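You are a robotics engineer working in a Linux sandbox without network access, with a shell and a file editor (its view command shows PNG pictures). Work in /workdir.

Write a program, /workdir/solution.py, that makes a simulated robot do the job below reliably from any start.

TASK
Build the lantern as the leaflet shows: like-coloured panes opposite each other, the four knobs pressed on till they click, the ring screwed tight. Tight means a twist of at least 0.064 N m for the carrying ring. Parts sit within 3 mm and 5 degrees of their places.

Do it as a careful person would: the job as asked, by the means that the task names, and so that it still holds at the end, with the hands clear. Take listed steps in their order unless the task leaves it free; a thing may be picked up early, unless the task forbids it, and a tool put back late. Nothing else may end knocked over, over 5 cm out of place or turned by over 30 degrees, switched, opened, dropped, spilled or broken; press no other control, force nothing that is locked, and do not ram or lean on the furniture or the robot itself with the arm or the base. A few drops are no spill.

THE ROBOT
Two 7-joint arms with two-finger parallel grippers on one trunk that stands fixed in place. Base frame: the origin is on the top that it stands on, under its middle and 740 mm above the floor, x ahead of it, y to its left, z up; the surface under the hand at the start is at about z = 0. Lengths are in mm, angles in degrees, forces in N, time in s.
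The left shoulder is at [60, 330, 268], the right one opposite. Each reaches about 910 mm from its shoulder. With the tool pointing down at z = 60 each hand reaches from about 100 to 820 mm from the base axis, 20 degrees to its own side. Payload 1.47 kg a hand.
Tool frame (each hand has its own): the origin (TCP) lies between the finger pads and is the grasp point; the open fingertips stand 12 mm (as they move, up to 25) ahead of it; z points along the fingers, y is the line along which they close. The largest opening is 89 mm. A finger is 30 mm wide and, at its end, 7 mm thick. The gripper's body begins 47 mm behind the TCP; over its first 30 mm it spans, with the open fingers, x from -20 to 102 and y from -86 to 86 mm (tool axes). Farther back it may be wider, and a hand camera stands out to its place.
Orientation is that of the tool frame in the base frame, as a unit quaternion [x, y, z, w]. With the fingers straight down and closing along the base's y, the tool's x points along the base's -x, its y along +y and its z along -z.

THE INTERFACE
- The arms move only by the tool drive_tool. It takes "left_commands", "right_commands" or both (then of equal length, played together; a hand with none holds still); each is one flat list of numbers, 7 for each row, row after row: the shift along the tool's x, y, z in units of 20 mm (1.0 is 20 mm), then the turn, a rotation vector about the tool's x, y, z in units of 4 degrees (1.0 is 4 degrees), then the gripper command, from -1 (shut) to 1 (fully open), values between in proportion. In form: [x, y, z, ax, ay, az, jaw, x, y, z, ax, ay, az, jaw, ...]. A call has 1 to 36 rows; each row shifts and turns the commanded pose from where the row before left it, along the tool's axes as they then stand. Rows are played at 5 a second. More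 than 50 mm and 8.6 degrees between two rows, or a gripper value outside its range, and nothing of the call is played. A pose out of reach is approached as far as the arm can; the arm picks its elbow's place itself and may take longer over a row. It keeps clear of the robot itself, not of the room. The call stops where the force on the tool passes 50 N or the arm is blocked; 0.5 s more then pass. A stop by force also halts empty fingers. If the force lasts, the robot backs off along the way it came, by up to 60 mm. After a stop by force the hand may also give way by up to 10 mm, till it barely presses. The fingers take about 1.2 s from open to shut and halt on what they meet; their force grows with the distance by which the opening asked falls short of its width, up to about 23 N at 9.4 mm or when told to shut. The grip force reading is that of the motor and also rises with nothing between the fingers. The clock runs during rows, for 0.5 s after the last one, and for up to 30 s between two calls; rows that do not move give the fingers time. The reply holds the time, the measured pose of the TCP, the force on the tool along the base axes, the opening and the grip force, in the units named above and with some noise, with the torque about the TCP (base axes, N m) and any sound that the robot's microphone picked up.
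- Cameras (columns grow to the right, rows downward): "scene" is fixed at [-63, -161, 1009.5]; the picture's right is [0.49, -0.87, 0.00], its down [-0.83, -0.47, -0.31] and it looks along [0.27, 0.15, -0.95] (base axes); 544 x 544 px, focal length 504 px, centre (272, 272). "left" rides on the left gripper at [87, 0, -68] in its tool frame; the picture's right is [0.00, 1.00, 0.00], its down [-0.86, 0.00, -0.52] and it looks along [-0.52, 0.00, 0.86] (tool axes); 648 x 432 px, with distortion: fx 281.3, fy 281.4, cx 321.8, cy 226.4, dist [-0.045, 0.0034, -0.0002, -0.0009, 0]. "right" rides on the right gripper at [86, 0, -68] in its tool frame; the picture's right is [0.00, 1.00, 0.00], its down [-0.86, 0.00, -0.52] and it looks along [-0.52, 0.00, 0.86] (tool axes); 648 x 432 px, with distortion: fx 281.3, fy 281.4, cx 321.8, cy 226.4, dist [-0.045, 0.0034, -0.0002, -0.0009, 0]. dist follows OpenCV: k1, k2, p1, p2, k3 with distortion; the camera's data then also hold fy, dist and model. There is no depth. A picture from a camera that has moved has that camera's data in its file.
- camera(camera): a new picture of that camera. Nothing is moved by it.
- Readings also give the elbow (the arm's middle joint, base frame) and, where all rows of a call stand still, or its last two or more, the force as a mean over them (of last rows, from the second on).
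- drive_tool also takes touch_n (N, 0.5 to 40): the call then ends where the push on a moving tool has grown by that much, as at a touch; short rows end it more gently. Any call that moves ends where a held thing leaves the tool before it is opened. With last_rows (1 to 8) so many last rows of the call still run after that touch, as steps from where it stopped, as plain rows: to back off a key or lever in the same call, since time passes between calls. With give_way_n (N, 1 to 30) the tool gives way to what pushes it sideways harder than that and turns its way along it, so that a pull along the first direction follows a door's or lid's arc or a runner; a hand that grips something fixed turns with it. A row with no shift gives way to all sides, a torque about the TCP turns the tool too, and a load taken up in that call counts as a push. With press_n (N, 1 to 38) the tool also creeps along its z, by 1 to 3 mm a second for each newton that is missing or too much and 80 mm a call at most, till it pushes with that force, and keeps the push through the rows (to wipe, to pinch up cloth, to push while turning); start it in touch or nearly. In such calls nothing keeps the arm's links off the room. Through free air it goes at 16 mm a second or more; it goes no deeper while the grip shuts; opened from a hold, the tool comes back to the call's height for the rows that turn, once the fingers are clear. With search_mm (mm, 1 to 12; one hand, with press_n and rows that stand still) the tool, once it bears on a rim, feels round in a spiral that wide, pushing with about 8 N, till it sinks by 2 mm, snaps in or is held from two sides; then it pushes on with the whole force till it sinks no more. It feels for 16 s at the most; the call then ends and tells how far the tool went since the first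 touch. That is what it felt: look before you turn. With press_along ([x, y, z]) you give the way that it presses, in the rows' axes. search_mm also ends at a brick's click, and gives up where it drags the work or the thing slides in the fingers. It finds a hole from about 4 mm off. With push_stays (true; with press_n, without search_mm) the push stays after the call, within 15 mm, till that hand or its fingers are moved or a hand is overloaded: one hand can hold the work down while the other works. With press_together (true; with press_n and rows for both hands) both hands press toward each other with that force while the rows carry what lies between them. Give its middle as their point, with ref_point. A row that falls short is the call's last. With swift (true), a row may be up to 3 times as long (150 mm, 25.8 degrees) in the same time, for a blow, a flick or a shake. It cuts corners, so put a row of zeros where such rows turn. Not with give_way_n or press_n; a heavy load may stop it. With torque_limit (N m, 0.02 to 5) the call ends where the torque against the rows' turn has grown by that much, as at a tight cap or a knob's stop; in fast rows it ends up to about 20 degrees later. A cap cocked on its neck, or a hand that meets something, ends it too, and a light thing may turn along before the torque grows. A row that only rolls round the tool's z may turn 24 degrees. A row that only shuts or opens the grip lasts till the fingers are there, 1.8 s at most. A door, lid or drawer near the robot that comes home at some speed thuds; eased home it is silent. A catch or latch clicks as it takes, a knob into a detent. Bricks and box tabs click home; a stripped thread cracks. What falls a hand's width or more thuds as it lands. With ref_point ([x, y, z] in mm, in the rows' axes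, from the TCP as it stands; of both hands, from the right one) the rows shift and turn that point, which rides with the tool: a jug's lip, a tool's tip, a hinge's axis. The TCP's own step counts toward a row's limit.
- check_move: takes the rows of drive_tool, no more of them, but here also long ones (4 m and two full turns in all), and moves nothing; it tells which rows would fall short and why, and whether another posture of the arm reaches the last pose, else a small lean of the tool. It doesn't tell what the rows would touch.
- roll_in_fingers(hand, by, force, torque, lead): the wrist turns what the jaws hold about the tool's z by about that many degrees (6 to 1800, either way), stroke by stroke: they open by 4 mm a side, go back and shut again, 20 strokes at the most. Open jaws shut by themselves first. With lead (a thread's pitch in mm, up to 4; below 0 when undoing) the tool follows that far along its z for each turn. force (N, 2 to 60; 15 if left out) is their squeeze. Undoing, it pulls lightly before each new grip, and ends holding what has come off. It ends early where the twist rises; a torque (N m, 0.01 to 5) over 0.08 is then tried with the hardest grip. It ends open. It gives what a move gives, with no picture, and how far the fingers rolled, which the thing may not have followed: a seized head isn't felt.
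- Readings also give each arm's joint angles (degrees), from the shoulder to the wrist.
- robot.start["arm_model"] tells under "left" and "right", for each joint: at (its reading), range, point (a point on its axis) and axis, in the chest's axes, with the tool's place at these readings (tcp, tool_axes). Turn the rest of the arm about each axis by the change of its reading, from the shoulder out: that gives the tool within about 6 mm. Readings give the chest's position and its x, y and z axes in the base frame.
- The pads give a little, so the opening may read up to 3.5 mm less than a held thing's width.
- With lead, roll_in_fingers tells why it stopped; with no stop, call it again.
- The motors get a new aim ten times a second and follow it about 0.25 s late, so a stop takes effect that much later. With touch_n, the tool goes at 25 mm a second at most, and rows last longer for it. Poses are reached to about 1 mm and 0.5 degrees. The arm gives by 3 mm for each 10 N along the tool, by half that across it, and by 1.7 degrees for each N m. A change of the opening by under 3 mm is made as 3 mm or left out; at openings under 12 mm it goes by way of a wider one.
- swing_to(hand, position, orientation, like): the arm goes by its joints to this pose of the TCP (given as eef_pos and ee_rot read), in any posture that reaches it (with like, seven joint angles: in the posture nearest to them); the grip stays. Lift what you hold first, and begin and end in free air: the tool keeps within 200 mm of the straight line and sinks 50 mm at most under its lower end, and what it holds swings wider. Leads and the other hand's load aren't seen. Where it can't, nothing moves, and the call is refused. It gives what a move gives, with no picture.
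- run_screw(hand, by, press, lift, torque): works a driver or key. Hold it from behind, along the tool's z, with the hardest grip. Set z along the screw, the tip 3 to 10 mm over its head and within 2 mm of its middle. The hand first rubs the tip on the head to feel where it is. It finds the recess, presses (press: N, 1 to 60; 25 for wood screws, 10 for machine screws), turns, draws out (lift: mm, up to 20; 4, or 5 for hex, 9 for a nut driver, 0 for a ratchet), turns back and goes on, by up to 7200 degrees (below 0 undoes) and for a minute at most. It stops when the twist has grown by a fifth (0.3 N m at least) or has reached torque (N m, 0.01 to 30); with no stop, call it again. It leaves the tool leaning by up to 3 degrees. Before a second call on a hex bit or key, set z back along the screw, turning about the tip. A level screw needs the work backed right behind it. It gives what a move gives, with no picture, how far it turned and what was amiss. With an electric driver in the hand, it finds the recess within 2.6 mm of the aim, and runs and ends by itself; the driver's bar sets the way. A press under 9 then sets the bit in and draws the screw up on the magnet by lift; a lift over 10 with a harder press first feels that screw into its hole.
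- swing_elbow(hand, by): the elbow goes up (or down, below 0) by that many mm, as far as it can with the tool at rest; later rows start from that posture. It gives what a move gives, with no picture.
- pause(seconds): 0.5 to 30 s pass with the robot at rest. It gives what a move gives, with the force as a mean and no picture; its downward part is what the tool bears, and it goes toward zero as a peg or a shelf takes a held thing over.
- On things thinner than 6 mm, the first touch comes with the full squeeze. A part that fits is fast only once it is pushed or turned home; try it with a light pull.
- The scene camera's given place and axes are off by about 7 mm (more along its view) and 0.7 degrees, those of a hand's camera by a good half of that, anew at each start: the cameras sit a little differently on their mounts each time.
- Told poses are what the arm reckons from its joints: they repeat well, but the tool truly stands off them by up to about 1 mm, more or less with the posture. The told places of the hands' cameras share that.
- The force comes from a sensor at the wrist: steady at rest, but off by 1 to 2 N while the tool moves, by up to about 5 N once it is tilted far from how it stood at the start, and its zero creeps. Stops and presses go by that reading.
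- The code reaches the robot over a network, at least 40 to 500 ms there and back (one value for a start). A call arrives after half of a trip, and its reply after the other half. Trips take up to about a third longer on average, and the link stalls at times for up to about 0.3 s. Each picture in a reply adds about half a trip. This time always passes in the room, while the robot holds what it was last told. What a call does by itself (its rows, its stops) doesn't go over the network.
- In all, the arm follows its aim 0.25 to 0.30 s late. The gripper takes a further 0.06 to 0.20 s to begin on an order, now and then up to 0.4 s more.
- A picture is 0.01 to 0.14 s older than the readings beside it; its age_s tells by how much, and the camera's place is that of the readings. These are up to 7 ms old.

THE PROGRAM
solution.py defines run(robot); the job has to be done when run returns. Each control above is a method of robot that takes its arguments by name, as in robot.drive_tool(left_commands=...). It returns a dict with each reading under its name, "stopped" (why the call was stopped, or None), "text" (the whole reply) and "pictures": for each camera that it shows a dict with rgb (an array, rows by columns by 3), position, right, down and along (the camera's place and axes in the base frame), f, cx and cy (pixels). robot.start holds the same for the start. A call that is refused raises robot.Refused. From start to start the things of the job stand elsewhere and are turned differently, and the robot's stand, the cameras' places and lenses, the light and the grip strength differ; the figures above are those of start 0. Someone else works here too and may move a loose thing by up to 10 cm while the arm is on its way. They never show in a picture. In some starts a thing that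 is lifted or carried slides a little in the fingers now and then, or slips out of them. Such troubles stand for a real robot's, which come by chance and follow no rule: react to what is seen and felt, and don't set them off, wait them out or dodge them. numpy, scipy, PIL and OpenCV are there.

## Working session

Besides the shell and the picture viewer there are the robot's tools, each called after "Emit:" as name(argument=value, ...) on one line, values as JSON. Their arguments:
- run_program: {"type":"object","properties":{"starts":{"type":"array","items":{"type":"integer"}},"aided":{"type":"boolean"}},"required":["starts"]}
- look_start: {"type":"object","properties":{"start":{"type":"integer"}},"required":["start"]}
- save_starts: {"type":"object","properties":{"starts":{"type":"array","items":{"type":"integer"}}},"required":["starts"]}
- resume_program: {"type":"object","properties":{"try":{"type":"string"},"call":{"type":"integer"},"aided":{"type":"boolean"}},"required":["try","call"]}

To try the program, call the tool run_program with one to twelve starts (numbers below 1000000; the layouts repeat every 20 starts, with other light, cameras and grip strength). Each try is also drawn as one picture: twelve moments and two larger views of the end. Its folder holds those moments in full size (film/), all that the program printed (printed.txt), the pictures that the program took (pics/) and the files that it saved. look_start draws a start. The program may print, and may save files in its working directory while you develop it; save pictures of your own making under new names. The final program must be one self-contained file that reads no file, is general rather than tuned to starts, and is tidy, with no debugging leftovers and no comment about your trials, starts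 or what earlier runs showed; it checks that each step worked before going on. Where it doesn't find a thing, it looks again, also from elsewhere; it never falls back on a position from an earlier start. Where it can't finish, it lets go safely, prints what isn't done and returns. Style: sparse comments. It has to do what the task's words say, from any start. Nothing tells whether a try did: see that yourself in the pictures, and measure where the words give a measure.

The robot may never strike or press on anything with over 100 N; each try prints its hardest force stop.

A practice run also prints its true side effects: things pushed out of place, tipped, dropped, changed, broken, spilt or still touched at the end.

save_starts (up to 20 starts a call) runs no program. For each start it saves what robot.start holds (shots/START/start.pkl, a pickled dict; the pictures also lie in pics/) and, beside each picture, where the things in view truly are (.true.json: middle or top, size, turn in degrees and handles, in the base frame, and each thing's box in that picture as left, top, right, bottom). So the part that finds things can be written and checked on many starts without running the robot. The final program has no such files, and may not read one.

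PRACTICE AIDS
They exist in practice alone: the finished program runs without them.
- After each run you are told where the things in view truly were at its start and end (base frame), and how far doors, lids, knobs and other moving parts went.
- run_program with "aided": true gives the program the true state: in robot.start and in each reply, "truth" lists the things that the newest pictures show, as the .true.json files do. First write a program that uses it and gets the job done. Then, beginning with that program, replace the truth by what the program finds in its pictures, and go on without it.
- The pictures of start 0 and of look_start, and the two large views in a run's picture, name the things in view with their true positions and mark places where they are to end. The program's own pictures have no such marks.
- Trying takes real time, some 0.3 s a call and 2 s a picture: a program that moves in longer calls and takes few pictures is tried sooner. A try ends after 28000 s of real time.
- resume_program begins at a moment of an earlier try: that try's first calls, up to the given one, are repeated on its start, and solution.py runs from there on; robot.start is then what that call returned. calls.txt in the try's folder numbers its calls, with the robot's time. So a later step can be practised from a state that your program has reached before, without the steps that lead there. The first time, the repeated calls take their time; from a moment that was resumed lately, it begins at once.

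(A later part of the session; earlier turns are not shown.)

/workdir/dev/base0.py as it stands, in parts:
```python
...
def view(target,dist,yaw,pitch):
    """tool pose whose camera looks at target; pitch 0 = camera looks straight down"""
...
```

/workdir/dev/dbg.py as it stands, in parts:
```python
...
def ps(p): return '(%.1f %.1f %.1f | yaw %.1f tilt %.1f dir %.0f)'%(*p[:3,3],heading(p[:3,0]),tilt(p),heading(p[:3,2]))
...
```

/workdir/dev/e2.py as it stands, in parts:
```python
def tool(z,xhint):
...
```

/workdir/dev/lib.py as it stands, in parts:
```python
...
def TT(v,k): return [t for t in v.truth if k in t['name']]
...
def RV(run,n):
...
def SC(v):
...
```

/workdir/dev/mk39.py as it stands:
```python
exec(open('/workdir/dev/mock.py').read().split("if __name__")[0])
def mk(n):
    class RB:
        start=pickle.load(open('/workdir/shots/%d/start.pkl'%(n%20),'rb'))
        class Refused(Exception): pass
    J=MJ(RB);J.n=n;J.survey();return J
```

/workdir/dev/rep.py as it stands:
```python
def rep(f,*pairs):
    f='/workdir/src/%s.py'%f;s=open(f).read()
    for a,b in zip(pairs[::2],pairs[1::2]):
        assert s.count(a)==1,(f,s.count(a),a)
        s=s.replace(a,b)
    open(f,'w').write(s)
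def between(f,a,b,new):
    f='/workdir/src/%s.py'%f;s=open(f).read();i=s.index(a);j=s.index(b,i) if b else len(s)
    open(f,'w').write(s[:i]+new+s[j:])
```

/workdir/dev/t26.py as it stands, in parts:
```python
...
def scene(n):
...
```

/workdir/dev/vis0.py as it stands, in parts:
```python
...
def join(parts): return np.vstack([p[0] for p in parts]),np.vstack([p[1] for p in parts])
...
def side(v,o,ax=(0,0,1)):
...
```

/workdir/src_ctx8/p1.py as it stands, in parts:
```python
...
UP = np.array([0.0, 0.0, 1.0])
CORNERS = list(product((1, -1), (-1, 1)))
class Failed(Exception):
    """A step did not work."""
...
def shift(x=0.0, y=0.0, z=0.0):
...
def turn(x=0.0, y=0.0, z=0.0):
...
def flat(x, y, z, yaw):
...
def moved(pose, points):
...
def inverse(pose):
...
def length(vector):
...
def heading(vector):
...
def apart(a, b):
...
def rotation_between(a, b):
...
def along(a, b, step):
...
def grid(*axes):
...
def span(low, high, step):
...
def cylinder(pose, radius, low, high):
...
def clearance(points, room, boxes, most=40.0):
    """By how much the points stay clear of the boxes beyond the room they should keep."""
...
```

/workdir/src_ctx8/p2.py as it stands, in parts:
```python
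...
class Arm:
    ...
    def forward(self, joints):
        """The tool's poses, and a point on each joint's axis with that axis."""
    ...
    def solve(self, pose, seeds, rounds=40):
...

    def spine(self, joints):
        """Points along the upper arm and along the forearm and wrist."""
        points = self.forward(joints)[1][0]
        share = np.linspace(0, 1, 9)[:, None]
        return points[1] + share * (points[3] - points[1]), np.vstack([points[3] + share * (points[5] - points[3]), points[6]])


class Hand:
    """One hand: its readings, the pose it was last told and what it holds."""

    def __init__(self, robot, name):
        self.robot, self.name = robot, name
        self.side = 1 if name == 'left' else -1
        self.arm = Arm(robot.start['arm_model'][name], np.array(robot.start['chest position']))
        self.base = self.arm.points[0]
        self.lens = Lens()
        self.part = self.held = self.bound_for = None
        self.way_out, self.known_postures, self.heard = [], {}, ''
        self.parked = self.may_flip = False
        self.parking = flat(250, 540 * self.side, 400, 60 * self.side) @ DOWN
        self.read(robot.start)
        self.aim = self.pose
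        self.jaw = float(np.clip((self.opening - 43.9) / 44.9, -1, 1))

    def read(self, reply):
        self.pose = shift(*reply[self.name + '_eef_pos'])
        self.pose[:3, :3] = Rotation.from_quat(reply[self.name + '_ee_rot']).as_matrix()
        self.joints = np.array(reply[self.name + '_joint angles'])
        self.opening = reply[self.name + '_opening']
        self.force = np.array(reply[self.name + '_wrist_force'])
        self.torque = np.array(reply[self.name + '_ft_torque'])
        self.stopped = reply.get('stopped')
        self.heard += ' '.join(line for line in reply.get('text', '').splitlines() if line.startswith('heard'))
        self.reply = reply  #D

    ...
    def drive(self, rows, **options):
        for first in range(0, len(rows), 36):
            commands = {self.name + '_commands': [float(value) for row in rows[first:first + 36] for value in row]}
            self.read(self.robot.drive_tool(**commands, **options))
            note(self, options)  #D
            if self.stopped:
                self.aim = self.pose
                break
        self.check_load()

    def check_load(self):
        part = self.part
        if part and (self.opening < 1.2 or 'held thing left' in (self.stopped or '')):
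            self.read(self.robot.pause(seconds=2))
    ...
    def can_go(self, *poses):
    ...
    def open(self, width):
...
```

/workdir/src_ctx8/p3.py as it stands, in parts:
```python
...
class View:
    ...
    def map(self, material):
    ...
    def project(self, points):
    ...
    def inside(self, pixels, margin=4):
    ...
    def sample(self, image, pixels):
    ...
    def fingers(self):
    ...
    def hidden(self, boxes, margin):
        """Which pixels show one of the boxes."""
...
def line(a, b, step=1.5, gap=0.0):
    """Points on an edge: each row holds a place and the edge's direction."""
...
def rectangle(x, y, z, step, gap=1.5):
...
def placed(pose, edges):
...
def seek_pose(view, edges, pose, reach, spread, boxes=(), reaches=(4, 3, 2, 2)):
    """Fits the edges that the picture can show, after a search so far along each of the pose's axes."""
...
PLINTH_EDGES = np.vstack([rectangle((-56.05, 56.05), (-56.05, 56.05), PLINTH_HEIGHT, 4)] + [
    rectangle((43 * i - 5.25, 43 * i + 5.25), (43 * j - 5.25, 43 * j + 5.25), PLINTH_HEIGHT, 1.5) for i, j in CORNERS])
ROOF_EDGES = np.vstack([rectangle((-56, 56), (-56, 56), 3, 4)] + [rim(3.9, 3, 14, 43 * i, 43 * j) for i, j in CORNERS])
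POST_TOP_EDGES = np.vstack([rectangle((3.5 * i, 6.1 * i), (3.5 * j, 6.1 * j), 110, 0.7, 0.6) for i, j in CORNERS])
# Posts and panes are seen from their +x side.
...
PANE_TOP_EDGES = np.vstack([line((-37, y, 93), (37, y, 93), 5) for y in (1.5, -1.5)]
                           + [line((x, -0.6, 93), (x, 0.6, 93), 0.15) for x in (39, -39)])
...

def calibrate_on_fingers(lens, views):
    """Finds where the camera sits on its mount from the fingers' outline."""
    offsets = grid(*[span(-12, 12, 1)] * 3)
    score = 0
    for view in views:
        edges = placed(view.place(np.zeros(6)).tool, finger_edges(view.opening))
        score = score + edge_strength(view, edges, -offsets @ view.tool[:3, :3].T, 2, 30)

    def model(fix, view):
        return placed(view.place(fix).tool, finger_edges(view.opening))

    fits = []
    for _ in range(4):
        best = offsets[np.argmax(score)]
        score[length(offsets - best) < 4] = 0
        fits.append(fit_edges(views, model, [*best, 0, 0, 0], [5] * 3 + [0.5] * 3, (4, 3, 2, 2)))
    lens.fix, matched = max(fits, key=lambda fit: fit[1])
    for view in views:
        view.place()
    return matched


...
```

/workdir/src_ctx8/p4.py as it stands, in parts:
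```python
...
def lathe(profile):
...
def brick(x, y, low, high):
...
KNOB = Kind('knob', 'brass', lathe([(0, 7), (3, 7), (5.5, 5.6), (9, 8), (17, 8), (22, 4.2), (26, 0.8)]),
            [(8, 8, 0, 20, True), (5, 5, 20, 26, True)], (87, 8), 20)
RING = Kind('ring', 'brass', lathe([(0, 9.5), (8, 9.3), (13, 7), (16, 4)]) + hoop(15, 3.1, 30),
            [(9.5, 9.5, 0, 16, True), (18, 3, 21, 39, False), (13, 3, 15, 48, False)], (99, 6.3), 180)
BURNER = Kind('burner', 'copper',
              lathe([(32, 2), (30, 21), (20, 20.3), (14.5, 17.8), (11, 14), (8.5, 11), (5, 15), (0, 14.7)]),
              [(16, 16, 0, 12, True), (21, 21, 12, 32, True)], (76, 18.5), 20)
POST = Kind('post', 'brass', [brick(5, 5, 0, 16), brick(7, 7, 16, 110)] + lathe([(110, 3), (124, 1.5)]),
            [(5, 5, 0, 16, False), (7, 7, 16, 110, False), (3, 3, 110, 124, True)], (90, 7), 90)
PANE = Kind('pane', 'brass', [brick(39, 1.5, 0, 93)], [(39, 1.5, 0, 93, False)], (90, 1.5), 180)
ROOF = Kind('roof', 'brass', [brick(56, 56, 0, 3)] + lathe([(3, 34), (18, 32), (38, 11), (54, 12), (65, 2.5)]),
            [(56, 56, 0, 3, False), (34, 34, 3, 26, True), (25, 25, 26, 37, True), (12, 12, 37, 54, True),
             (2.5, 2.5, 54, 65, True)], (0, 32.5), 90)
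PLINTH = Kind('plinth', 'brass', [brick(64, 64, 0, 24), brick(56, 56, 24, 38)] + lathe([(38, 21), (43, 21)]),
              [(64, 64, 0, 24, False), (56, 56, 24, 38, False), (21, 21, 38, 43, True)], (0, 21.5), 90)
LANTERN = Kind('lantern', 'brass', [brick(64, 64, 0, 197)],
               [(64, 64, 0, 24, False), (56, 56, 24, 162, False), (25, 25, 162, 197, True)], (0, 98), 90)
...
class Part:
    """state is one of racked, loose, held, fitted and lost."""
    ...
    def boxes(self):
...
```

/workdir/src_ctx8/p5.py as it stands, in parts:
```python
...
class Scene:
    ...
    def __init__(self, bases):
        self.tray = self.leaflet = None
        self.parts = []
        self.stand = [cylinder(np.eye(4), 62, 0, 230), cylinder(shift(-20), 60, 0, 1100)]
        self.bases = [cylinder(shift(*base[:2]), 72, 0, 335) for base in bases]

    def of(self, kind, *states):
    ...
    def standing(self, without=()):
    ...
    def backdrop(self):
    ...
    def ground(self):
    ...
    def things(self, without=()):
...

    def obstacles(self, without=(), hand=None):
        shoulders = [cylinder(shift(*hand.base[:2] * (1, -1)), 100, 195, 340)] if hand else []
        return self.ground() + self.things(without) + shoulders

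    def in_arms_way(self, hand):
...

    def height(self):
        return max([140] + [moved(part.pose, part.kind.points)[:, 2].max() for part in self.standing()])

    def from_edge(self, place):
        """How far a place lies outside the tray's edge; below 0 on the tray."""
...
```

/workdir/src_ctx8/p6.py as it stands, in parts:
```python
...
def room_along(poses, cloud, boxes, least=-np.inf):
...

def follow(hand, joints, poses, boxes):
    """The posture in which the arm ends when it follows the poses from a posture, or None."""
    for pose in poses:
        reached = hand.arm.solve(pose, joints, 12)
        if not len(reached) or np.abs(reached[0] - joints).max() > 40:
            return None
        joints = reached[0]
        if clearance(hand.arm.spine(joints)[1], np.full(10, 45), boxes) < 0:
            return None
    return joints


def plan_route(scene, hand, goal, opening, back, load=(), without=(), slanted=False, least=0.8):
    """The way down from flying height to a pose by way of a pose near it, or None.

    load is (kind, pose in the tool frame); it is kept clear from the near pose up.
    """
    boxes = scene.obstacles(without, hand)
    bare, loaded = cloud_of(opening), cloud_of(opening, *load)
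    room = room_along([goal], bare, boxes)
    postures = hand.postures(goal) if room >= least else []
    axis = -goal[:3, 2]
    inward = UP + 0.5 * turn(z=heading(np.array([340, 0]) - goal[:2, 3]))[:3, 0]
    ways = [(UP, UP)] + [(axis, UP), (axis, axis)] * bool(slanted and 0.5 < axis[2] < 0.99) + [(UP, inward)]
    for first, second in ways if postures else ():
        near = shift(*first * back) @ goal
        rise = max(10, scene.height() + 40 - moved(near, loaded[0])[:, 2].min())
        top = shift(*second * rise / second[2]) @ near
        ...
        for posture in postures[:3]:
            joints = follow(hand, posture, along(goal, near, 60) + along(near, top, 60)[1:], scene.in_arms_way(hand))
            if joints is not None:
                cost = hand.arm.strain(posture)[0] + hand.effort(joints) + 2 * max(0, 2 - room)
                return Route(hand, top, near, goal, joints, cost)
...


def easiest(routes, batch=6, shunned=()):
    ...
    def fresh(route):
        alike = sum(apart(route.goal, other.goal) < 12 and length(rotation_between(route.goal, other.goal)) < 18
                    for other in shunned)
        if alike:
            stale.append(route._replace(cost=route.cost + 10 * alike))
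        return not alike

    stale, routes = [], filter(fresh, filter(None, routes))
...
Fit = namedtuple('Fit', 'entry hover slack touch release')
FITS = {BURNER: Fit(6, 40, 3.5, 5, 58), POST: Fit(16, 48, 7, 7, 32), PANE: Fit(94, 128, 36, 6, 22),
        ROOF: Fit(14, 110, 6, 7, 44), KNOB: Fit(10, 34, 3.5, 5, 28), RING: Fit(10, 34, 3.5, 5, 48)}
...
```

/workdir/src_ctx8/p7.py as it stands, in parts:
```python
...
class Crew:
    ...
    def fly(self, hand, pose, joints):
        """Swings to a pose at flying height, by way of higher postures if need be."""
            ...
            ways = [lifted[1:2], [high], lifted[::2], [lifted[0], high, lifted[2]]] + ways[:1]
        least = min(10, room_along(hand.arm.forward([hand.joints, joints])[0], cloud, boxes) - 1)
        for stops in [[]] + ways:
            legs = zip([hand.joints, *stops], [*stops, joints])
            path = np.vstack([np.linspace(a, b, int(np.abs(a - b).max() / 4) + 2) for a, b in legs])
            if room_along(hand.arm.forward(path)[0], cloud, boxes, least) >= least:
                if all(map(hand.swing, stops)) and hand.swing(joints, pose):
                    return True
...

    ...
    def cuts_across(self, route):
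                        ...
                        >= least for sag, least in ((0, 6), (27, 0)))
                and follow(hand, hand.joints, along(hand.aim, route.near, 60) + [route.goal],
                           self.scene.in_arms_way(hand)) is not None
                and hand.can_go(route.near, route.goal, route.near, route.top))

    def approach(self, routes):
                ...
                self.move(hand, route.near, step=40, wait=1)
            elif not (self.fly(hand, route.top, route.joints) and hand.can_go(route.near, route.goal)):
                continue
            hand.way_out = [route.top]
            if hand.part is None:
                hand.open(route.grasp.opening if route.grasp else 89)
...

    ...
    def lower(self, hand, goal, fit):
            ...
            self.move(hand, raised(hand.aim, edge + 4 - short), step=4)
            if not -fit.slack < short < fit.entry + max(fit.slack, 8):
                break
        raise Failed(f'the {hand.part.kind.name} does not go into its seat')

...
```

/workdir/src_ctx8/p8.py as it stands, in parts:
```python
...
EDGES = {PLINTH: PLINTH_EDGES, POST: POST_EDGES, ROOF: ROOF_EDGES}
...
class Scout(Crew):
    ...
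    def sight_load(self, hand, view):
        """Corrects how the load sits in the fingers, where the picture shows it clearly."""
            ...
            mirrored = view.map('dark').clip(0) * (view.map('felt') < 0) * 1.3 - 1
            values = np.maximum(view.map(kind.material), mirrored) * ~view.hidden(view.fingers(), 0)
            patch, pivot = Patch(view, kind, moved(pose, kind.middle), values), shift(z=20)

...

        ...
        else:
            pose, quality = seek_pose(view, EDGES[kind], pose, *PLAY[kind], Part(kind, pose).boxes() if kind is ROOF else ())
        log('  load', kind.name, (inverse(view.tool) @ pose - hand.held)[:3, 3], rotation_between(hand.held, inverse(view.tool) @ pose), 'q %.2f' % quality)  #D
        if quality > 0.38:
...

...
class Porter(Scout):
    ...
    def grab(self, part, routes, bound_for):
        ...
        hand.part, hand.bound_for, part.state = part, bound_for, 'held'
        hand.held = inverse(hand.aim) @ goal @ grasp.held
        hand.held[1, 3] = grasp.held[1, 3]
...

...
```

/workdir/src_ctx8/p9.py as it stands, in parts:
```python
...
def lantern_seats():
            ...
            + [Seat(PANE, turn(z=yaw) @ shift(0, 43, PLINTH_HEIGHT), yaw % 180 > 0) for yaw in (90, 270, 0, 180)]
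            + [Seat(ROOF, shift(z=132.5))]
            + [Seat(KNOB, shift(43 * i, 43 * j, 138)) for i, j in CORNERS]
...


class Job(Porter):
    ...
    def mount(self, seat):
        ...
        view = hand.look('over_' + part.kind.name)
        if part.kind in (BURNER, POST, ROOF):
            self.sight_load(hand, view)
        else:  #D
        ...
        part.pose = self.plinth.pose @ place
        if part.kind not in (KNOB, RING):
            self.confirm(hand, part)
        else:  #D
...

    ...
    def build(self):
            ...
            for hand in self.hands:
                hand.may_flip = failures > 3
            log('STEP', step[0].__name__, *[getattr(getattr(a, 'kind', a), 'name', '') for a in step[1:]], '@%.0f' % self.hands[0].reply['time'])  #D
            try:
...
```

View /workdir/pics/m.png

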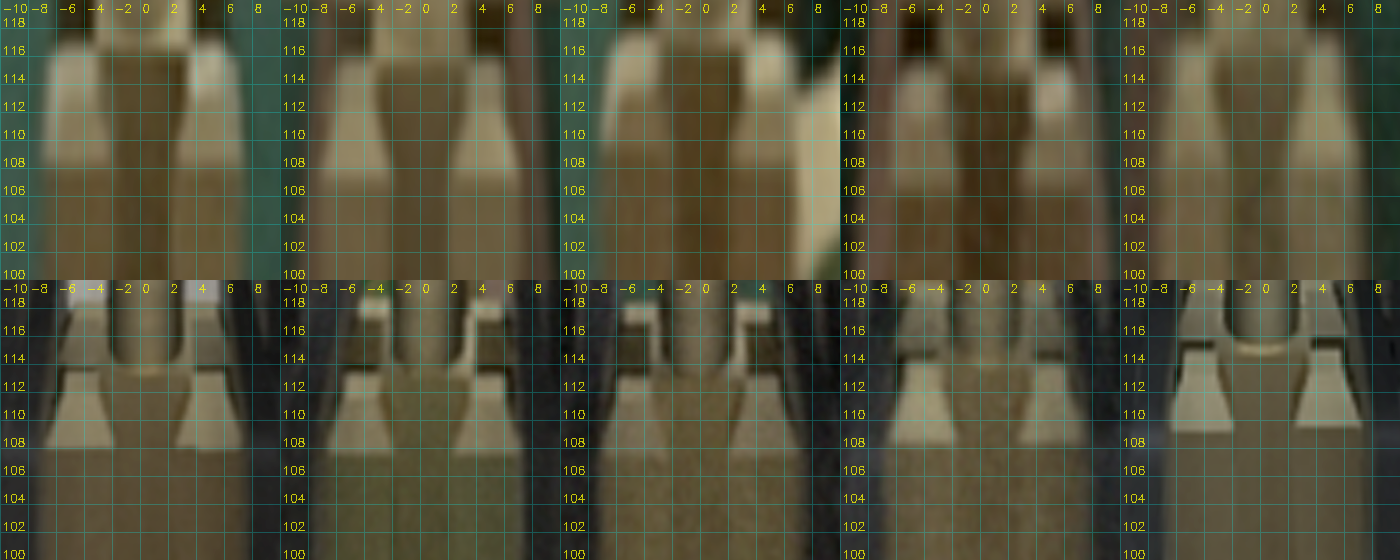

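```bash
cd /workdir; cat > dev/t52.py <<'E'
exec(open('/workdir/dev/lib.py').read())
def views(tag,name,h,per):
  for f in sorted(glob.glob('runs/021_start*/*_%s.pkl'%tag))[:32]:
    v=RV(f.split('/')[1],int(os.path.basename(f)[:3]))
    T=TT(v,name)
    if not T: continue
    t=min(T,key=lambda t:length((v.tool[:3,3]-t['centre'])[:2]))
    if t['tilt']>0: continue
    v.t=t;v.true=flat(*t['centre'][:2],t['centre'][2]-h,t['yaw']+per*round((heading(v.tool[:3,0])-t['yaw'])/per))
    yield v
for tag,name,h,E,per in (('grab_roof','roof',32.5,ROOF_EDGES,90),('done_roof','roof',32.5,ROOF_EDGES,90),('over_knob','roof',32.5,ROOF_EDGES,90),('over_post','plinth',21.5,PLINTH_EDGES,90),('done_pane','pane',46.5,PANE_TOP_EDGES,180)):
    S=list(views(tag,name,h,per));print(tag,len(S),S[0].t)
    for dz in (-1,0,1):
        R=[]
        for v in S:
            p,m=seek_pose(v,placed(shift(z=dz),E),v.true,(3,3,0),[2.5,2.5,0.01,0.1,0.1,1],SC(v).things() if 'grab' not in tag else ());d=p[:3,3]-v.true[:3,3]
            w=(v.origin-v.true[:3,3])*[1,1,0];w/=length(w)
            R.append([d@w,np.cross(w,d)[2],m])
        print('  ',dz,np.median(R,0),np.std(R,0))
E
python3 dev/t52.py
```

```text
grab_roof 9 {'name': 'domed lantern roof', 'centre': [274.0, 398.0, 53.0], 'size': [112.0, 112.0, 65.0], 'yaw': -89.0, 'tilt': 0, 'foot_top_z': [20.0, 85.0]}
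   -1 [-0.24  0.13  0.87] [0.45 0.55 0.07]
   0 [0.02 0.12 0.9 ] [0.46 0.53 0.09]
   1 [ 0.32 -0.06  0.74] [0.47 0.46 0.12]
done_roof 7 {'name': 'domed lantern roof', 'centre': [291.0, 136.0, 178.0], 'size': [112.0, 112.0, 65.0], 'yaw': 1.0, 'tilt': 0, 'foot_top_z': [145.0, 210.0]}
   -1 [0.26 0.46 0.87] [0.89 0.61 0.06]
   0 [0.59 0.49 0.83] [0.93 0.63 0.06]
   1 [0.89 0.46 0.79] [1.01 0.7  0.13]
over_knob 27 {'name': 'domed lantern roof', 'centre': [291.0, 136.0, 178.0], 'size': [112.0, 112.0, 65.0], 'yaw': 1.0, 'tilt': 0, 'foot_top_z': [145.0, 210.0]}
   -1 [ 0.04 -0.06  0.76] [0.68 0.65 0.08]
   0 [0.68 0.02 0.79] [0.64 0.53 0.09]
   1 [ 1.34 -0.1   0.65] [0.71 0.61 0.14]
over_post 32 {'name': 'lantern plinth', 'centre': [290.0, 136.0, 34.0], 'size': [128.0, 128.0, 43.0], 'yaw': 91.0, 'tilt': 0, 'foot_top_z': [12.0, 55.0]}
   -1 [-0.03 -0.19  0.71] [0.62 0.56 0.1 ]
   0 [ 0.36 -0.11  0.71] [0.66 0.6  0.09]
   1 [ 0.78 -0.22  0.57] [0.7  0.67 0.09]
done_pane 31 {'name': 'red jali pane', 'centre': [290.0, 92.0, 97.0], 'size': [78.0, 3.0, 93.0], 'yaw': 1.0, 'tilt': 0, 'foot_top_z': [50.0, 143.0]}
   -1 [-0.36 -0.1   0.79] [0.64 0.49 0.12]
   0 [ 0.34 -0.08  0.8 ] [0.63 0.49 0.13]
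   1 [ 0.99 -0.08  0.85] [1.07 0.48 0.09]
```

```bash
cd /workdir; cat > dev/e1.py <<'E'
exec(open('/workdir/dev/rep.py').read())
between('p3','POST_TOP_EDGES = ','def calibrate_on_fingers','''POST_TOP_EDGES = np.vstack([rectangle((3.5 * i, 6.1 * i), (3.5 * j, 6.1 * j), 111.3, 0.7, 0.6) for i, j in CORNERS])
# Posts and panes are seen from their +x side.
POST_EDGES = np.vstack([POST_TOP_EDGES] + [edge for y in (1, -1) for edge in (
    line((7, 7 * y, 40), (7, 7 * y, 75), 5), line((7, 2.6 * y, 108), (7, 6.4 * y, 108), 0.4),
    line((7, 7 * y, 108), (6.1, 6.1 * y, 111.3), 0.7, 0.5), line((7, 2 * y, 108), (6.1, 3.5 * y, 111.3), 0.7, 0.5))])
PANE_TOP_EDGES = np.vstack([line((-37, y, 93), (37, y, 93), 5) for y in (1.5, -1.5)]
                           + [line((x, -0.6, 93), (x, 0.6, 93), 0.15) for x in (39, -39)])
POST_MARKS = [grid([x], (-outer, -inner, inner, outer), [z])
              for x, inner, outer, z in ((5, 1, 3, 0), (7, 3.8, 5.5, 108), (6.1, 4.3, 5.2, 111.3))]
PANE_MARKS = [grid([x], span(-0.8, 0.8, 0.6), [z]) for x, z in ((39, 0), (39, 93), (31, 93), (-39, 93))]


def seek_marks(view, marks, held, spread):
    """How a post or a pane has shifted, slid and tipped in the fingers, from the short edges that run across it."""
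    x, z, pitch = grid(span(-3, 3, 0.4) * spread, span(-3, 32, 0.7), span(-9, 9, 0.5)).T
    score = -(x / spread) ** 2 / 2 - np.minimum(z ** 2 / 3, 1.2) - np.minimum(pitch ** 2, 1.2 + np.abs(pitch) / 9)
    cos, sin, image = np.cos(np.radians(pitch)), np.sin(np.radians(pitch)), view.image
    for mark in marks:
        points = moved(held, mark) - UP * 15
        middle = points.mean(0)
        steps = np.c_[x + middle[0] * cos + middle[2] * sin, 0 * x + middle[1], z + 15 + middle[2] * cos - middle[0] * sin]
        places, index = np.unique(np.round(steps * 5) / 5, axis=0, return_inverse=True)
        pixels = view.project(moved(view.tool, places[:, None] + points - middle))
        a, b, c = (np.vstack([view.sample(image, some + (0, row)).mean(1) for some in np.array_split(pixels, 4)]) for row in (-1.5, 0, 1.5))
        clarity = np.hypot(length(a - c), length(a - 2 * b + c)) * view.inside(pixels).all(1)
        score += 1.5 * np.log1p(clarity.clip(0, 60) / 3)[index]
    best = np.argmax(score)
    return shift(x[best], 0, z[best] + 15) @ turn(y=pitch[best]) @ shift(z=-15) @ held


''')
E
python3 dev/e1.py; cat > dev/t53.py <<'E'
exec(open('/workdir/dev/lib.py').read())
for kind,marks,spread in ((POST,POST_MARKS,0.7),(PANE,PANE_MARKS,1.5)):
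  E=[]
  for f in sorted(glob.glob('runs/018_start*/*_over_%s.pkl'%kind.name)+glob.glob('runs/021_start*/*_over_%s.pkl'%kind.name)):
    v=RV(f.split('/')[1],int(os.path.basename(f)[:3]))
    if not v.truth or not TT(v,kind.name): continue
    p=v.tool@v.held
    t=min(TT(v,kind.name),key=lambda t:length(moved(p,kind.middle)-t['centre']));c=moved(inverse(v.tool),t['centre'])
    row=[];t0=time.time()
    for dx,dz,dp in ((0,0,0),(0,-12,0),(0,0,4)):
        h0=shift(dx+(kind is POST),0,dz+15)@turn(y=dp)@shift(z=-15)@v.held
        h=seek_marks(v,marks,h0,spread);row.append(np.r_[(moved(h,kind.middle)-c)[[0,2]],rotation_between(v.held,h)[1]])
    E.append(row)
    if np.abs(np.array(row)).max()>2 or t['tilt']: print(f[5:20],t['tilt'],' '.join('%5.1f %5.1f %4.1f |'%tuple(r) for r in row),'%.1fs'%((time.time()-t0)/3))
  E=np.array(E);print(kind.name,len(E),np.median(E,0).ravel(),np.median(np.abs(E-np.median(E,0)),0).ravel()*1.48)
E
python3 dev/t53.py
```

```text
018_start65/042 0   1.6  -0.2 -0.5 |   1.2  -5.9  0.0 |   1.8   0.5 -1.5 | 0.1s
018_start65/045 0   2.8  -2.0 -9.0 |   0.5  -5.9 -0.5 |   0.8  -3.7 -4.0 | 0.1s
018_start65/048 0   0.6   0.3  0.0 |   1.6  -5.4 -0.5 |   1.9   0.3 -2.5 | 0.1s
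018_start65/051 0   0.1   0.1  0.0 |   0.5  -4.9 -0.5 |   0.9   0.8 -2.0 | 0.1s
018_start67/034 0  -0.8  -0.1  0.0 |  -1.1  -0.9  0.0 |   0.5  -0.0 -2.5 | 0.1s
018_start67/037 0  -0.5   0.3  0.5 |   0.2  -0.5  0.5 |   1.5   0.9 -3.0 | 0.1s
018_start67/040 0  -0.1  -0.0  0.5 |   0.7  -6.4 -0.5 |   2.0   1.3 -4.0 | 0.1s
018_start67/043 0   0.3  -0.4 -0.5 |   0.2  -5.5 -3.5 |   0.6   0.3 -2.0 | 0.1s
018_start68/034 0  -0.5   0.2  0.0 |   0.4  -5.5 -0.5 |   0.8  -3.4 -4.0 | 0.1s
018_start68/037 0  -0.2   0.1  0.0 |   0.2  -5.0 -0.5 |   1.1  -2.8 -4.5 | 0.1s
018_start68/040 0  -0.1  -0.0  0.0 |   0.3  -5.0 -0.5 |   0.9  -2.9 -4.5 | 0.1s
018_start68/043 0   0.1   0.2  0.0 |   0.2  -4.1 -0.5 |   1.2  -3.4 -4.0 | 0.1s
018_start69/031 0   0.2   0.0  0.5 |   0.8  -5.7 -0.5 |   1.1  -2.8 -4.5 | 0.1s
018_start69/034 1  -0.7   2.3  0.0 |  -0.1  -7.0 -4.5 |   0.7  -4.8 -3.5 | 0.1s
018_start69/035 1  -0.9  -6.1  0.0 |  -1.5  -5.5  0.0 |   1.4  -4.1 -4.5 | 0.1s
018_start69/038 0  -0.3  -2.3 -0.5 |  -0.1  -2.4 -0.5 |   2.8   0.2 -7.5 | 0.1s
018_start69/041 1   0.9  -0.7  0.0 |   1.4  -6.4  0.0 |   4.3  -0.4 -8.5 | 0.1s
021_start81/031 0  -0.3   0.4  0.0 |   0.1  -4.6 -0.5 |   0.6  -2.5 -4.5 | 0.1s
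021_start81/034 0  -0.5   0.2  0.0 |  -0.6  -4.8 -0.5 |   0.9  -3.3 -4.0 | 0.1s
021_start81/037 0  -0.3   0.0  0.0 |  -0.3  -5.0  0.0 |   1.3  -2.9 -4.5 | 0.1s
021_start81/040 1  -0.1   0.5  0.0 |  -0.1  -4.5  0.0 |   1.4   1.2 -3.0 | 0.1s
021_start83/035 0  -0.5   0.0  0.0 |  -0.5  -0.1  0.0 |   0.5   0.7 -2.5 | 0.1s
021_start83/038 0   0.4  -0.2  0.0 |   1.0  -5.9 -0.5 |   4.8  -2.1 -10.5 | 0.1s
021_start83/041 0   0.3  -0.3  0.0 |   1.0  -6.0 -0.5 |   1.6  -0.3 -2.5 | 0.1s
021_start83/044 0   1.3   1.4 -2.5 |   0.6   1.3 -2.0 |   1.2   1.5 -3.0 | 0.1s
021_start85/042 0  -0.5   1.0  0.0 |  -0.5   0.9  0.0 |   0.9   1.6 -3.5 | 0.1s
021_start85/045 0   0.2  -0.3  0.0 |   1.2  -4.0 -4.0 |   1.7  -3.9 -4.5 | 0.1s
021_start85/048 0  -0.2  -0.5  0.0 |   0.1  -0.6  0.0 |   1.2   0.8 -3.5 | 0.1s
021_start85/051 1   0.6   0.7 -1.0 |  -0.5  -0.1  0.5 |   0.7   0.7 -2.0 | 0.1s
021_start87/034 0  -0.3   0.7  0.0 |   0.3  -5.0 -0.5 |   0.7  -2.9 -4.0 | 0.1s
021_start87/037 0   0.2   1.0  0.0 |   0.3  -4.8 -0.5 |   0.9  -2.6 -4.0 | 0.1s
021_start87/040 1  -0.6   0.7  0.0 |  -0.6   0.6  0.0 |   0.6   1.4 -3.0 | 0.1s
021_start87/043 0  -0.0   0.6  0.0 |   0.5  -5.1  0.0 |   0.9  -2.2 -4.5 | 0.1s
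021_start88/042 0   0.7  -0.5  0.5 |   1.0  -5.5 -0.5 |   2.4  -3.4 -4.5 | 0.1s
021_start88/045 0   1.4  -0.1  0.0 |   1.9  -5.8  0.0 |   2.6  -2.9 -4.5 | 0.1s
021_start88/048 0   3.8  -1.8 -9.0 |   0.6  -5.0 -0.5 |   1.3  -2.8 -4.0 | 0.1s
021_start88/051 0  -0.5   0.1  0.0 |  -0.1  -4.9 -0.5 |   0.7  -2.8 -4.5 | 0.1s
021_start88/052 7   0.2  -2.5 -9.0 |  -2.8  -4.9 -1.0 |   0.6  -1.8 -10.0 | 0.1s
021_start88/053 6  -2.8  -2.7  0.0 |  -2.8  -2.8  0.0 |   0.4  -3.7 -9.0 | 0.1s
021_start89/068 0  -0.8  -0.3  0.0 |  -0.2  -6.0 -0.5 |   2.5  -3.4 -8.5 | 0.1s
021_start89/071 0  -1.2   0.2  0.0 |  -0.3  -5.5 -0.5 |  -0.3  -2.7 -4.5 | 0.1s
021_start89/074 0   0.3   0.3  0.0 |   1.0  -4.7 -0.5 |   1.1  -2.6 -4.0 | 0.1s
021_start89/077 0   0.9   0.8 -2.0 |  -0.3  -0.7  0.5 |   1.0   1.5 -3.0 | 0.1s
021_start90/046 0   1.1  -0.2 -2.5 |   0.6   0.5 -2.5 |   0.9   0.6 -3.5 | 0.1s
021_start90/049 0   0.2   0.2 -2.0 |   0.1   0.8 -2.5 |   0.7   0.2 -2.5 | 0.1s
021_start90/052 0  -0.6   0.7  0.0 |  -0.4  -0.1  0.5 |   0.8   1.4 -3.0 | 0.1s
021_start90/057 0  -1.0   0.8  0.0 |  -0.6  -4.9 -0.5 |   0.1  -0.7 -4.0 | 0.1s
021_start96/031 0  -1.0   0.2  0.0 |  -1.2 -11.1  1.0 |   3.1  -2.3 -9.0 | 0.1s
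021_start96/034 0  -1.0  -0.0  0.0 |  -1.0  -0.1  0.0 |  -0.2   0.7 -2.0 | 0.1s
021_start96/037 0  -0.2  -1.2  0.0 |  -0.0  -7.6 -1.0 |   1.0  -0.5 -3.0 | 0.1s
021_start96/040 0  -0.3  -0.8  0.0 |   0.5  -7.2 -1.5 |   1.0  -0.1 -2.5 | 0.1s
post 51 [-0.13  0.04  0.    0.17 -4.95 -0.5   0.96 -1.77 -4.  ] [0.62 0.5  0.   0.69 1.39 0.74 0.48 2.52 0.74]
018_start65/053 0  -0.3  -0.4  0.0 |  -0.3  -0.5  0.0 |   3.6   1.0 -4.0 | 0.2s
018_start65/055 0  -1.1  -0.2 -0.5 |  -1.2  -0.3 -0.5 |   1.3   3.2 -4.0 | 0.2s
018_start67/045 0  -0.7   0.0  0.0 |  -0.1  -0.8  0.0 |   3.9   0.6 -4.5 | 0.1s
018_start67/051 1   0.9  -0.3 -0.5 |  -0.5   1.0  0.0 |   0.9  -0.3 -0.5 | 0.1s
018_start68/049 0   0.4  -0.8  0.0 |   0.4  -0.9  0.0 |   5.7  -0.1 -4.5 | 0.2s
018_start69/047 0  -0.4   0.5  0.0 |   0.2  -0.3  0.0 |   3.8   1.1 -3.5 | 0.1s
021_start81/042 0   4.4   0.1 -5.5 |  -0.1   4.2  3.0 |   4.4   0.1 -5.5 | 0.2s
021_start81/048 0  -0.2   0.2  0.0 |  -0.1   1.5 -1.0 |   4.7   0.8 -4.0 | 0.2s
021_start89/081 1   0.1  -1.0  0.5 |  -0.4  -0.4  0.5 |   0.1  -1.0  0.5 | 0.2s
021_start89/083 1  -1.2   2.1  0.0 |  -0.1  -0.8  0.5 |  -1.6   2.1 -0.5 | 0.2s
021_start96/042 0  -1.0   0.7  0.0 |  -0.5  -0.1  0.5 |   3.7   0.7 -3.5 | 0.1s
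pane 48 [-0.12 -0.14  0.   -0.13 -0.11  0.    0.11 -0.04  0.  ] [0.64 0.59 0.   0.56 0.82 0.   0.64 0.73 0.74]
```

```bash
cd /workdir; cat > dev/e1.py <<'E'
exec(open('/workdir/dev/rep.py').read())
between('p3','POST_MARKS = ','def calibrate_on_fingers','''

def seek_pane(view, pose):
    """How a pane has shifted and slid in the fingers, from its corners and the joint in its frame."""
    offsets, image = grid(span(-5, 5, 0.25), [0], span(-32, 3, 0.5)), view.image
    score = -offsets[:, 0] ** 2 / 12 - np.minimum(offsets[:, 2] ** 2 / 3, 1)
    for x, z, weight in ((39, 0, 1.5), (39, 93, 1.5), (31, 93, 1), (-39, 93, 0.7)):
        pixels = view.project(moved(pose, offsets[:, None] + grid([x], span(-0.8, 0.8, 0.4), [z])))
        a, b, c = (view.sample(image, pixels + (0, row)).mean(1) for row in (-1.5, 0, 1.5))
        clarity = np.hypot(length(a - c), length(a - 2 * b + c)) * view.inside(pixels).all(1)
        score += weight * np.log1p(clarity.clip(0, 60) / 3)
    return pose @ shift(*offsets[np.argmax(score)])


''')
rep('p4','brick(7, 7, 16, 110)] + lathe([(110, 3), (124, 1.5)])','brick(7, 7, 16, 111)] + lathe([(111, 3), (124, 1.5)])','(7, 7, 16, 110, False), (3, 3, 110, 124, True)','(7, 7, 16, 111, False), (3, 3, 111, 124, True)')
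between('p2','    def spine(self','class Hand','''    def balls(self, joints):
        """Balls that hold the forearm and the wrist in these postures: their middles and radii."""
        tools, points, axes = self.forward(joints)
        elbow, wrist, tail = points[:, 3], points[:, 5], tools[:, :3, 3] - 250 * tools[:, :3, 2]
        forearm = axes[:, 4] * ((elbow - wrist) * axes[:, 4]).sum(1, keepdims=True)
        middles = [elbow] + [wrist + forearm * share for share in span(1, 0, 0.2)] + [(wrist + tail) / 2, tail, tail + 40 * tools[:, :3, 2]]
        return np.vstack(middles), np.repeat([70, 65, 65, 68, 78, 84, 84, 68, 60, 54], len(tools))


''')
rep('p2',"self.way_out, self.known_postures, self.heard = [], {}, ''","self.way_out, self.barred, self.known_postures, self.heard = [], [], {}, ''",
"        self.stopped = reply.get('stopped')\n","        self.stopped = reply.get('stopped')\n        self.leaning = 'blocked' in (self.stopped or '') or 'leant on' in reply.get('text', '')\n",
"""                break
        self.check_load()
""","""                break
        self.check_load()
        if options and self.leaning:
            raise Failed(f'the {self.name} arm meets something')
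""")
between('p5','    def obstacles(self','    def height(self','''    def other_arm(self, hand):
        return [cylinder(shift(*hand.base[:2] * (1, -1)), *self.berth, 340)] if hand else []

    def obstacles(self, without=(), hand=None):
        return self.ground() + self.things(without) + self.other_arm(hand)

    def arm_room(self, hand, joints):
        """By how much the forearm and wrist stay clear in these postures; the robot itself may be passed more closely."""
        middles, radii = hand.arm.balls(joints)
        others = [box for box in self.ground() + self.things() if box not in self.stand + self.bases]
        return min(clearance(middles, radii, others, 10), clearance(middles, radii * 0 + 45, self.stand + self.other_arm(hand), 10))

    def later(self, kind, site):
        """The scene as it will be when a small part's turn has come, with a wide berth round the other arm."""
        later = copy(self)
        later.berth = 122, 0
        if kind is BURNER:
            later.parts = self.standing(self.of(PLINTH)) + [Part(PLINTH, site)]
        else:
            later.parts = self.of(KNOB, 'loose') + self.of(RING, 'loose') + [Part(LANTERN, site)]
        return later

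''')
rep('p5',"        self.parts = []\n        self.stand","        self.parts, self.berth = [], (100, 195)\n        self.stand")
between('p6','def follow(','def plan_route','''def follow(scene, hand, joints, poses):
    """The posture in which the arm ends when it follows the poses from a posture, or None."""
    path = [joints]
    for pose in poses:
        reached = hand.arm.solve(pose, path[-1], 12)
        if not len(reached) or np.abs(reached[0] - path[-1]).max() > 40:
            return None
        path.append(reached[0])
    return path[-1] if scene.arm_room(hand, path[1:]) >= 0 else None


def alike(a, b):
    return apart(a, b) < 12 and length(rotation_between(a, b)) < 18


''')
rep('p6',"""            joints = follow(hand, posture, along(goal, near, 60) + along(near, top, 60)[1:], scene.in_arms_way(hand))
            if joints is not None:
""","""            joints = follow(scene, hand, posture, along(goal, near, 60) + along(near, top, 60)[1:])
            if joints is not None and not any(np.abs(joints - other.joints).max() < 25 and alike(goal, other.goal)
                                              for other in hand.barred):
""",
"""        alike = sum(apart(route.goal, other.goal) < 12 and length(rotation_between(route.goal, other.goal)) < 18
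                    for other in shunned)
        if alike:
            stale.append(route._replace(cost=route.cost + 10 * alike))
        return not alike
""","""        failures = sum(alike(route.goal, other.goal) for other in shunned)
        if failures:
            stale.append(route._replace(cost=route.cost + 10 * failures))
        return not failures
""","PANE: Fit(94, 128, 36, 6, 22)","PANE: Fit(94, 128, 5.5, 6, 22)")
rep('p7',"""        least = min(10, room_along(hand.arm.forward([hand.joints, joints])[0], cloud, boxes) - 1)
""","""        ends = [hand.joints, joints]
        least = min(10, room_along(hand.arm.forward(ends)[0], cloud, boxes) - 1)
        least_for_arm = min(0, self.scene.arm_room(hand, ends) - 3)
""",
"""            if room_along(hand.arm.forward(path)[0], cloud, boxes, least) >= least:
""","""            if (room_along(hand.arm.forward(path)[0], cloud, boxes, least) >= least
                    and self.scene.arm_room(hand, path) >= least_for_arm):
""",
"""                and follow(hand, hand.joints, along(hand.aim, route.near, 60) + [route.goal],
                           self.scene.in_arms_way(hand)) is not None
""","""                and follow(self.scene, hand, hand.joints, along(hand.aim, route.near, 60) + [route.goal]) is not None
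""",
"""            elif not (self.fly(hand, route.top, route.joints) and hand.can_go(route.near, route.goal)):
                continue
""","""            elif not (self.fly(hand, route.top, route.joints) and hand.can_go(route.near, route.goal)):
                hand.barred.append(route)
                continue
""",
"            if not -fit.slack < short < fit.entry + max(fit.slack, 8):\n","            if not max(-fit.slack, fit.entry - 20) < short < fit.entry + 8:\n")
rep('p8',"""            values = np.maximum(view.map(kind.material), mirrored) * ~view.hidden(view.fingers(), 0)
""","""            behind = self.scene.backdrop() + [box for part in self.scene.standing() for box in part.boxes()]
            values = np.maximum(view.map(kind.material), mirrored) * ~view.hidden(view.fingers(), 0) * ~view.hidden(behind, 3)
""",
"""        else:
            pose, quality = seek_pose(view, EDGES[kind]""","""        elif kind is PANE:
            pose, quality = seek_pane(view, pose), 1
        else:
            pose, quality = seek_pose(view, EDGES[kind]""",
"inverse(hand.aim) @ goal @ grasp.held","inverse(hand.pose) @ goal @ grasp.held")
rep('p9',"shift(z=132.5)","shift(z=133)",
"""        if part.kind in (BURNER, POST, ROOF):
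            self.sight_load(hand, view)""","""        if part.kind not in (KNOB, RING):
            self.sight_load(hand, view)""",
"""                hand.may_flip = failures > 3
""","""                hand.may_flip, hand.barred = failures > 3, hand.barred * (steps > 1 and failures % 5 < 4)
""")
E
python3 dev/e1.py; grep -n "in_arms_way" src/*; cat > dev/t54.py <<'E'
exec(open('/workdir/dev/mk39.py').read())
for n in range(20,40):
    if n in (33,37): continue
    J=mk(n);S=J.scene;p=J.plinth.pose;q=inverse(S.tray)@p
    print(n%20,ps(q),'edge %.0f'%S.from_edge(p[:3,3]))
E
python3 dev/t54.py; cat dev/e_drag.py
```

```text
src/p9.py:110:            return way and follow(route.hand, route.joints, poses, scene.in_arms_way(route.hand)) is not None
0 (-76.1 -61.2 12.0 | yaw 0.9 tilt 0.5 dir -73) edge -44
1 (-106.5 11.6 10.2 | yaw 45.5 tilt 0.8 dir -73) edge -13
2 (-89.7 91.1 12.0 | yaw 63.7 tilt 0.5 dir 119) edge -30
3 (-133.8 -166.1 11.3 | yaw 3.0 tilt 8.4 dir -174) edge 14
4 (-100.5 70.1 13.8 | yaw 35.6 tilt 1.0 dir 121) edge -19
5 (-40.1 -0.9 10.9 | yaw -0.1 tilt 0.4 dir 10) edge -80
6 (-65.2 17.5 12.7 | yaw 28.2 tilt 0.3 dir 110) edge -55
7 (-95.9 -4.1 13.2 | yaw 38.0 tilt 0.1 dir 32) edge -24
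8 (-58.7 -21.8 11.7 | yaw 34.6 tilt 0.5 dir 93) edge -61
9 (-38.5 1.9 16.6 | yaw -0.0 tilt 1.0 dir 145) edge -82
10 (-131.5 -49.8 8.7 | yaw 77.5 tilt 8.1 dir -176) edge 11
11 (-78.4 -62.7 11.2 | yaw 11.9 tilt 0.3 dir -96) edge -42
12 (-35.0 -31.6 12.5 | yaw 10.3 tilt 0.4 dir -96) edge -85
14 (-112.5 69.7 13.6 | yaw 23.2 tilt 0.6 dir 144) edge -8
15 (-40.5 -0.4 9.9 | yaw 0.1 tilt 0.4 dir -110) edge -79
16 (-138.0 99.7 11.0 | yaw 10.0 tilt 7.6 dir -180) edge 18
18 (-25.7 95.2 10.7 | yaw 83.1 tilt 0.3 dir -38) edge -94
19 (-112.8 77.6 13.1 | yaw 7.4 tilt 0.5 dir 156) edge -7


def run(robot):
    J = Job(robot)
    t = [t for t in robot.start['truth'] if 'plinth' in t['name']][0]
    c = np.array(t['centre'], float)
    B = int(abs(robot.start['pictures']['scene']['position'][0]) * 1000) % 2
    log('variant', 'B: closes along y' if B else 'A: closes along x', t)
    pose = shift(*c) @ turn(y=-t['tilt']) @ turn(z=t['yaw']) @ shift(z=-21.5 - 0.5 * (t['tilt'] == 0))
    part = J.plinth = Part(PLINTH, pose)
    J.scene.parts.append(part)
    tip, width, opening = UPRIGHT[PLINTH]
    held = turn(x=180) @ shift(z=-tip - fingertip(width))
    grasps = []
    for yaw in (0, 180):
        tool = pose @ turn(z=-t['yaw'] + yaw + (0 if B else 90)) @ inverse(held)
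        grasps.append(Grasp(tool, inverse(tool) @ pose, width, opening, 0))
    route = J.approach(J.routes_to(part, grasps))
    hand = route.hand
    hand.go(route.goal, step=4)
    hand.go(raised(route.goal, -4), step=1, touch_n=3)
    log('touch at', hand.pose[2, 3] - route.goal[2, 3])
    hand.go(raised(hand.pose, 0.8), wait=1)
    hand.grip(0)
    hand.drive(hand.still(2))
    start = hand.aim
    end = shift(*(start[:3, 3] + (70 + 23 * np.sin(np.radians(-t['tilt'])) * -1, 0, 0))) @ turn(z=heading(start[:3, 0])) @ turn(x=180)
    end[2, 3] = 12 + 38.8 + fingertip(42) + 1
    for k in range(1, 11):
        hand.go(between(start, end, k / 10), step=3)
        if k % 3 == 1:
            log([ (x['centre'], x['yaw'], x['tilt']) for x in hand.look().truth if 'plinth' in x['name']]) if 0 else None
    for k in range(3):
        hand.go(hand.aim @ turn(z=-12 if hand.roll > 0 else 12), twist=3)
    log('tool yaw change', heading(hand.pose[:3, 0]) - heading(start[:3, 0]))
    for k in range(6):
        hand.go(raised(hand.aim, 2), step=1, wait=1)
    hand.go(raised(hand.aim, -12), step=2)
    hand.grip(58)
    hand.go(raised(hand.aim, 60))
    log([(x['centre'], x['yaw'], x['tilt']) for x in hand.look().truth if 'plinth' in x['name']])
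```

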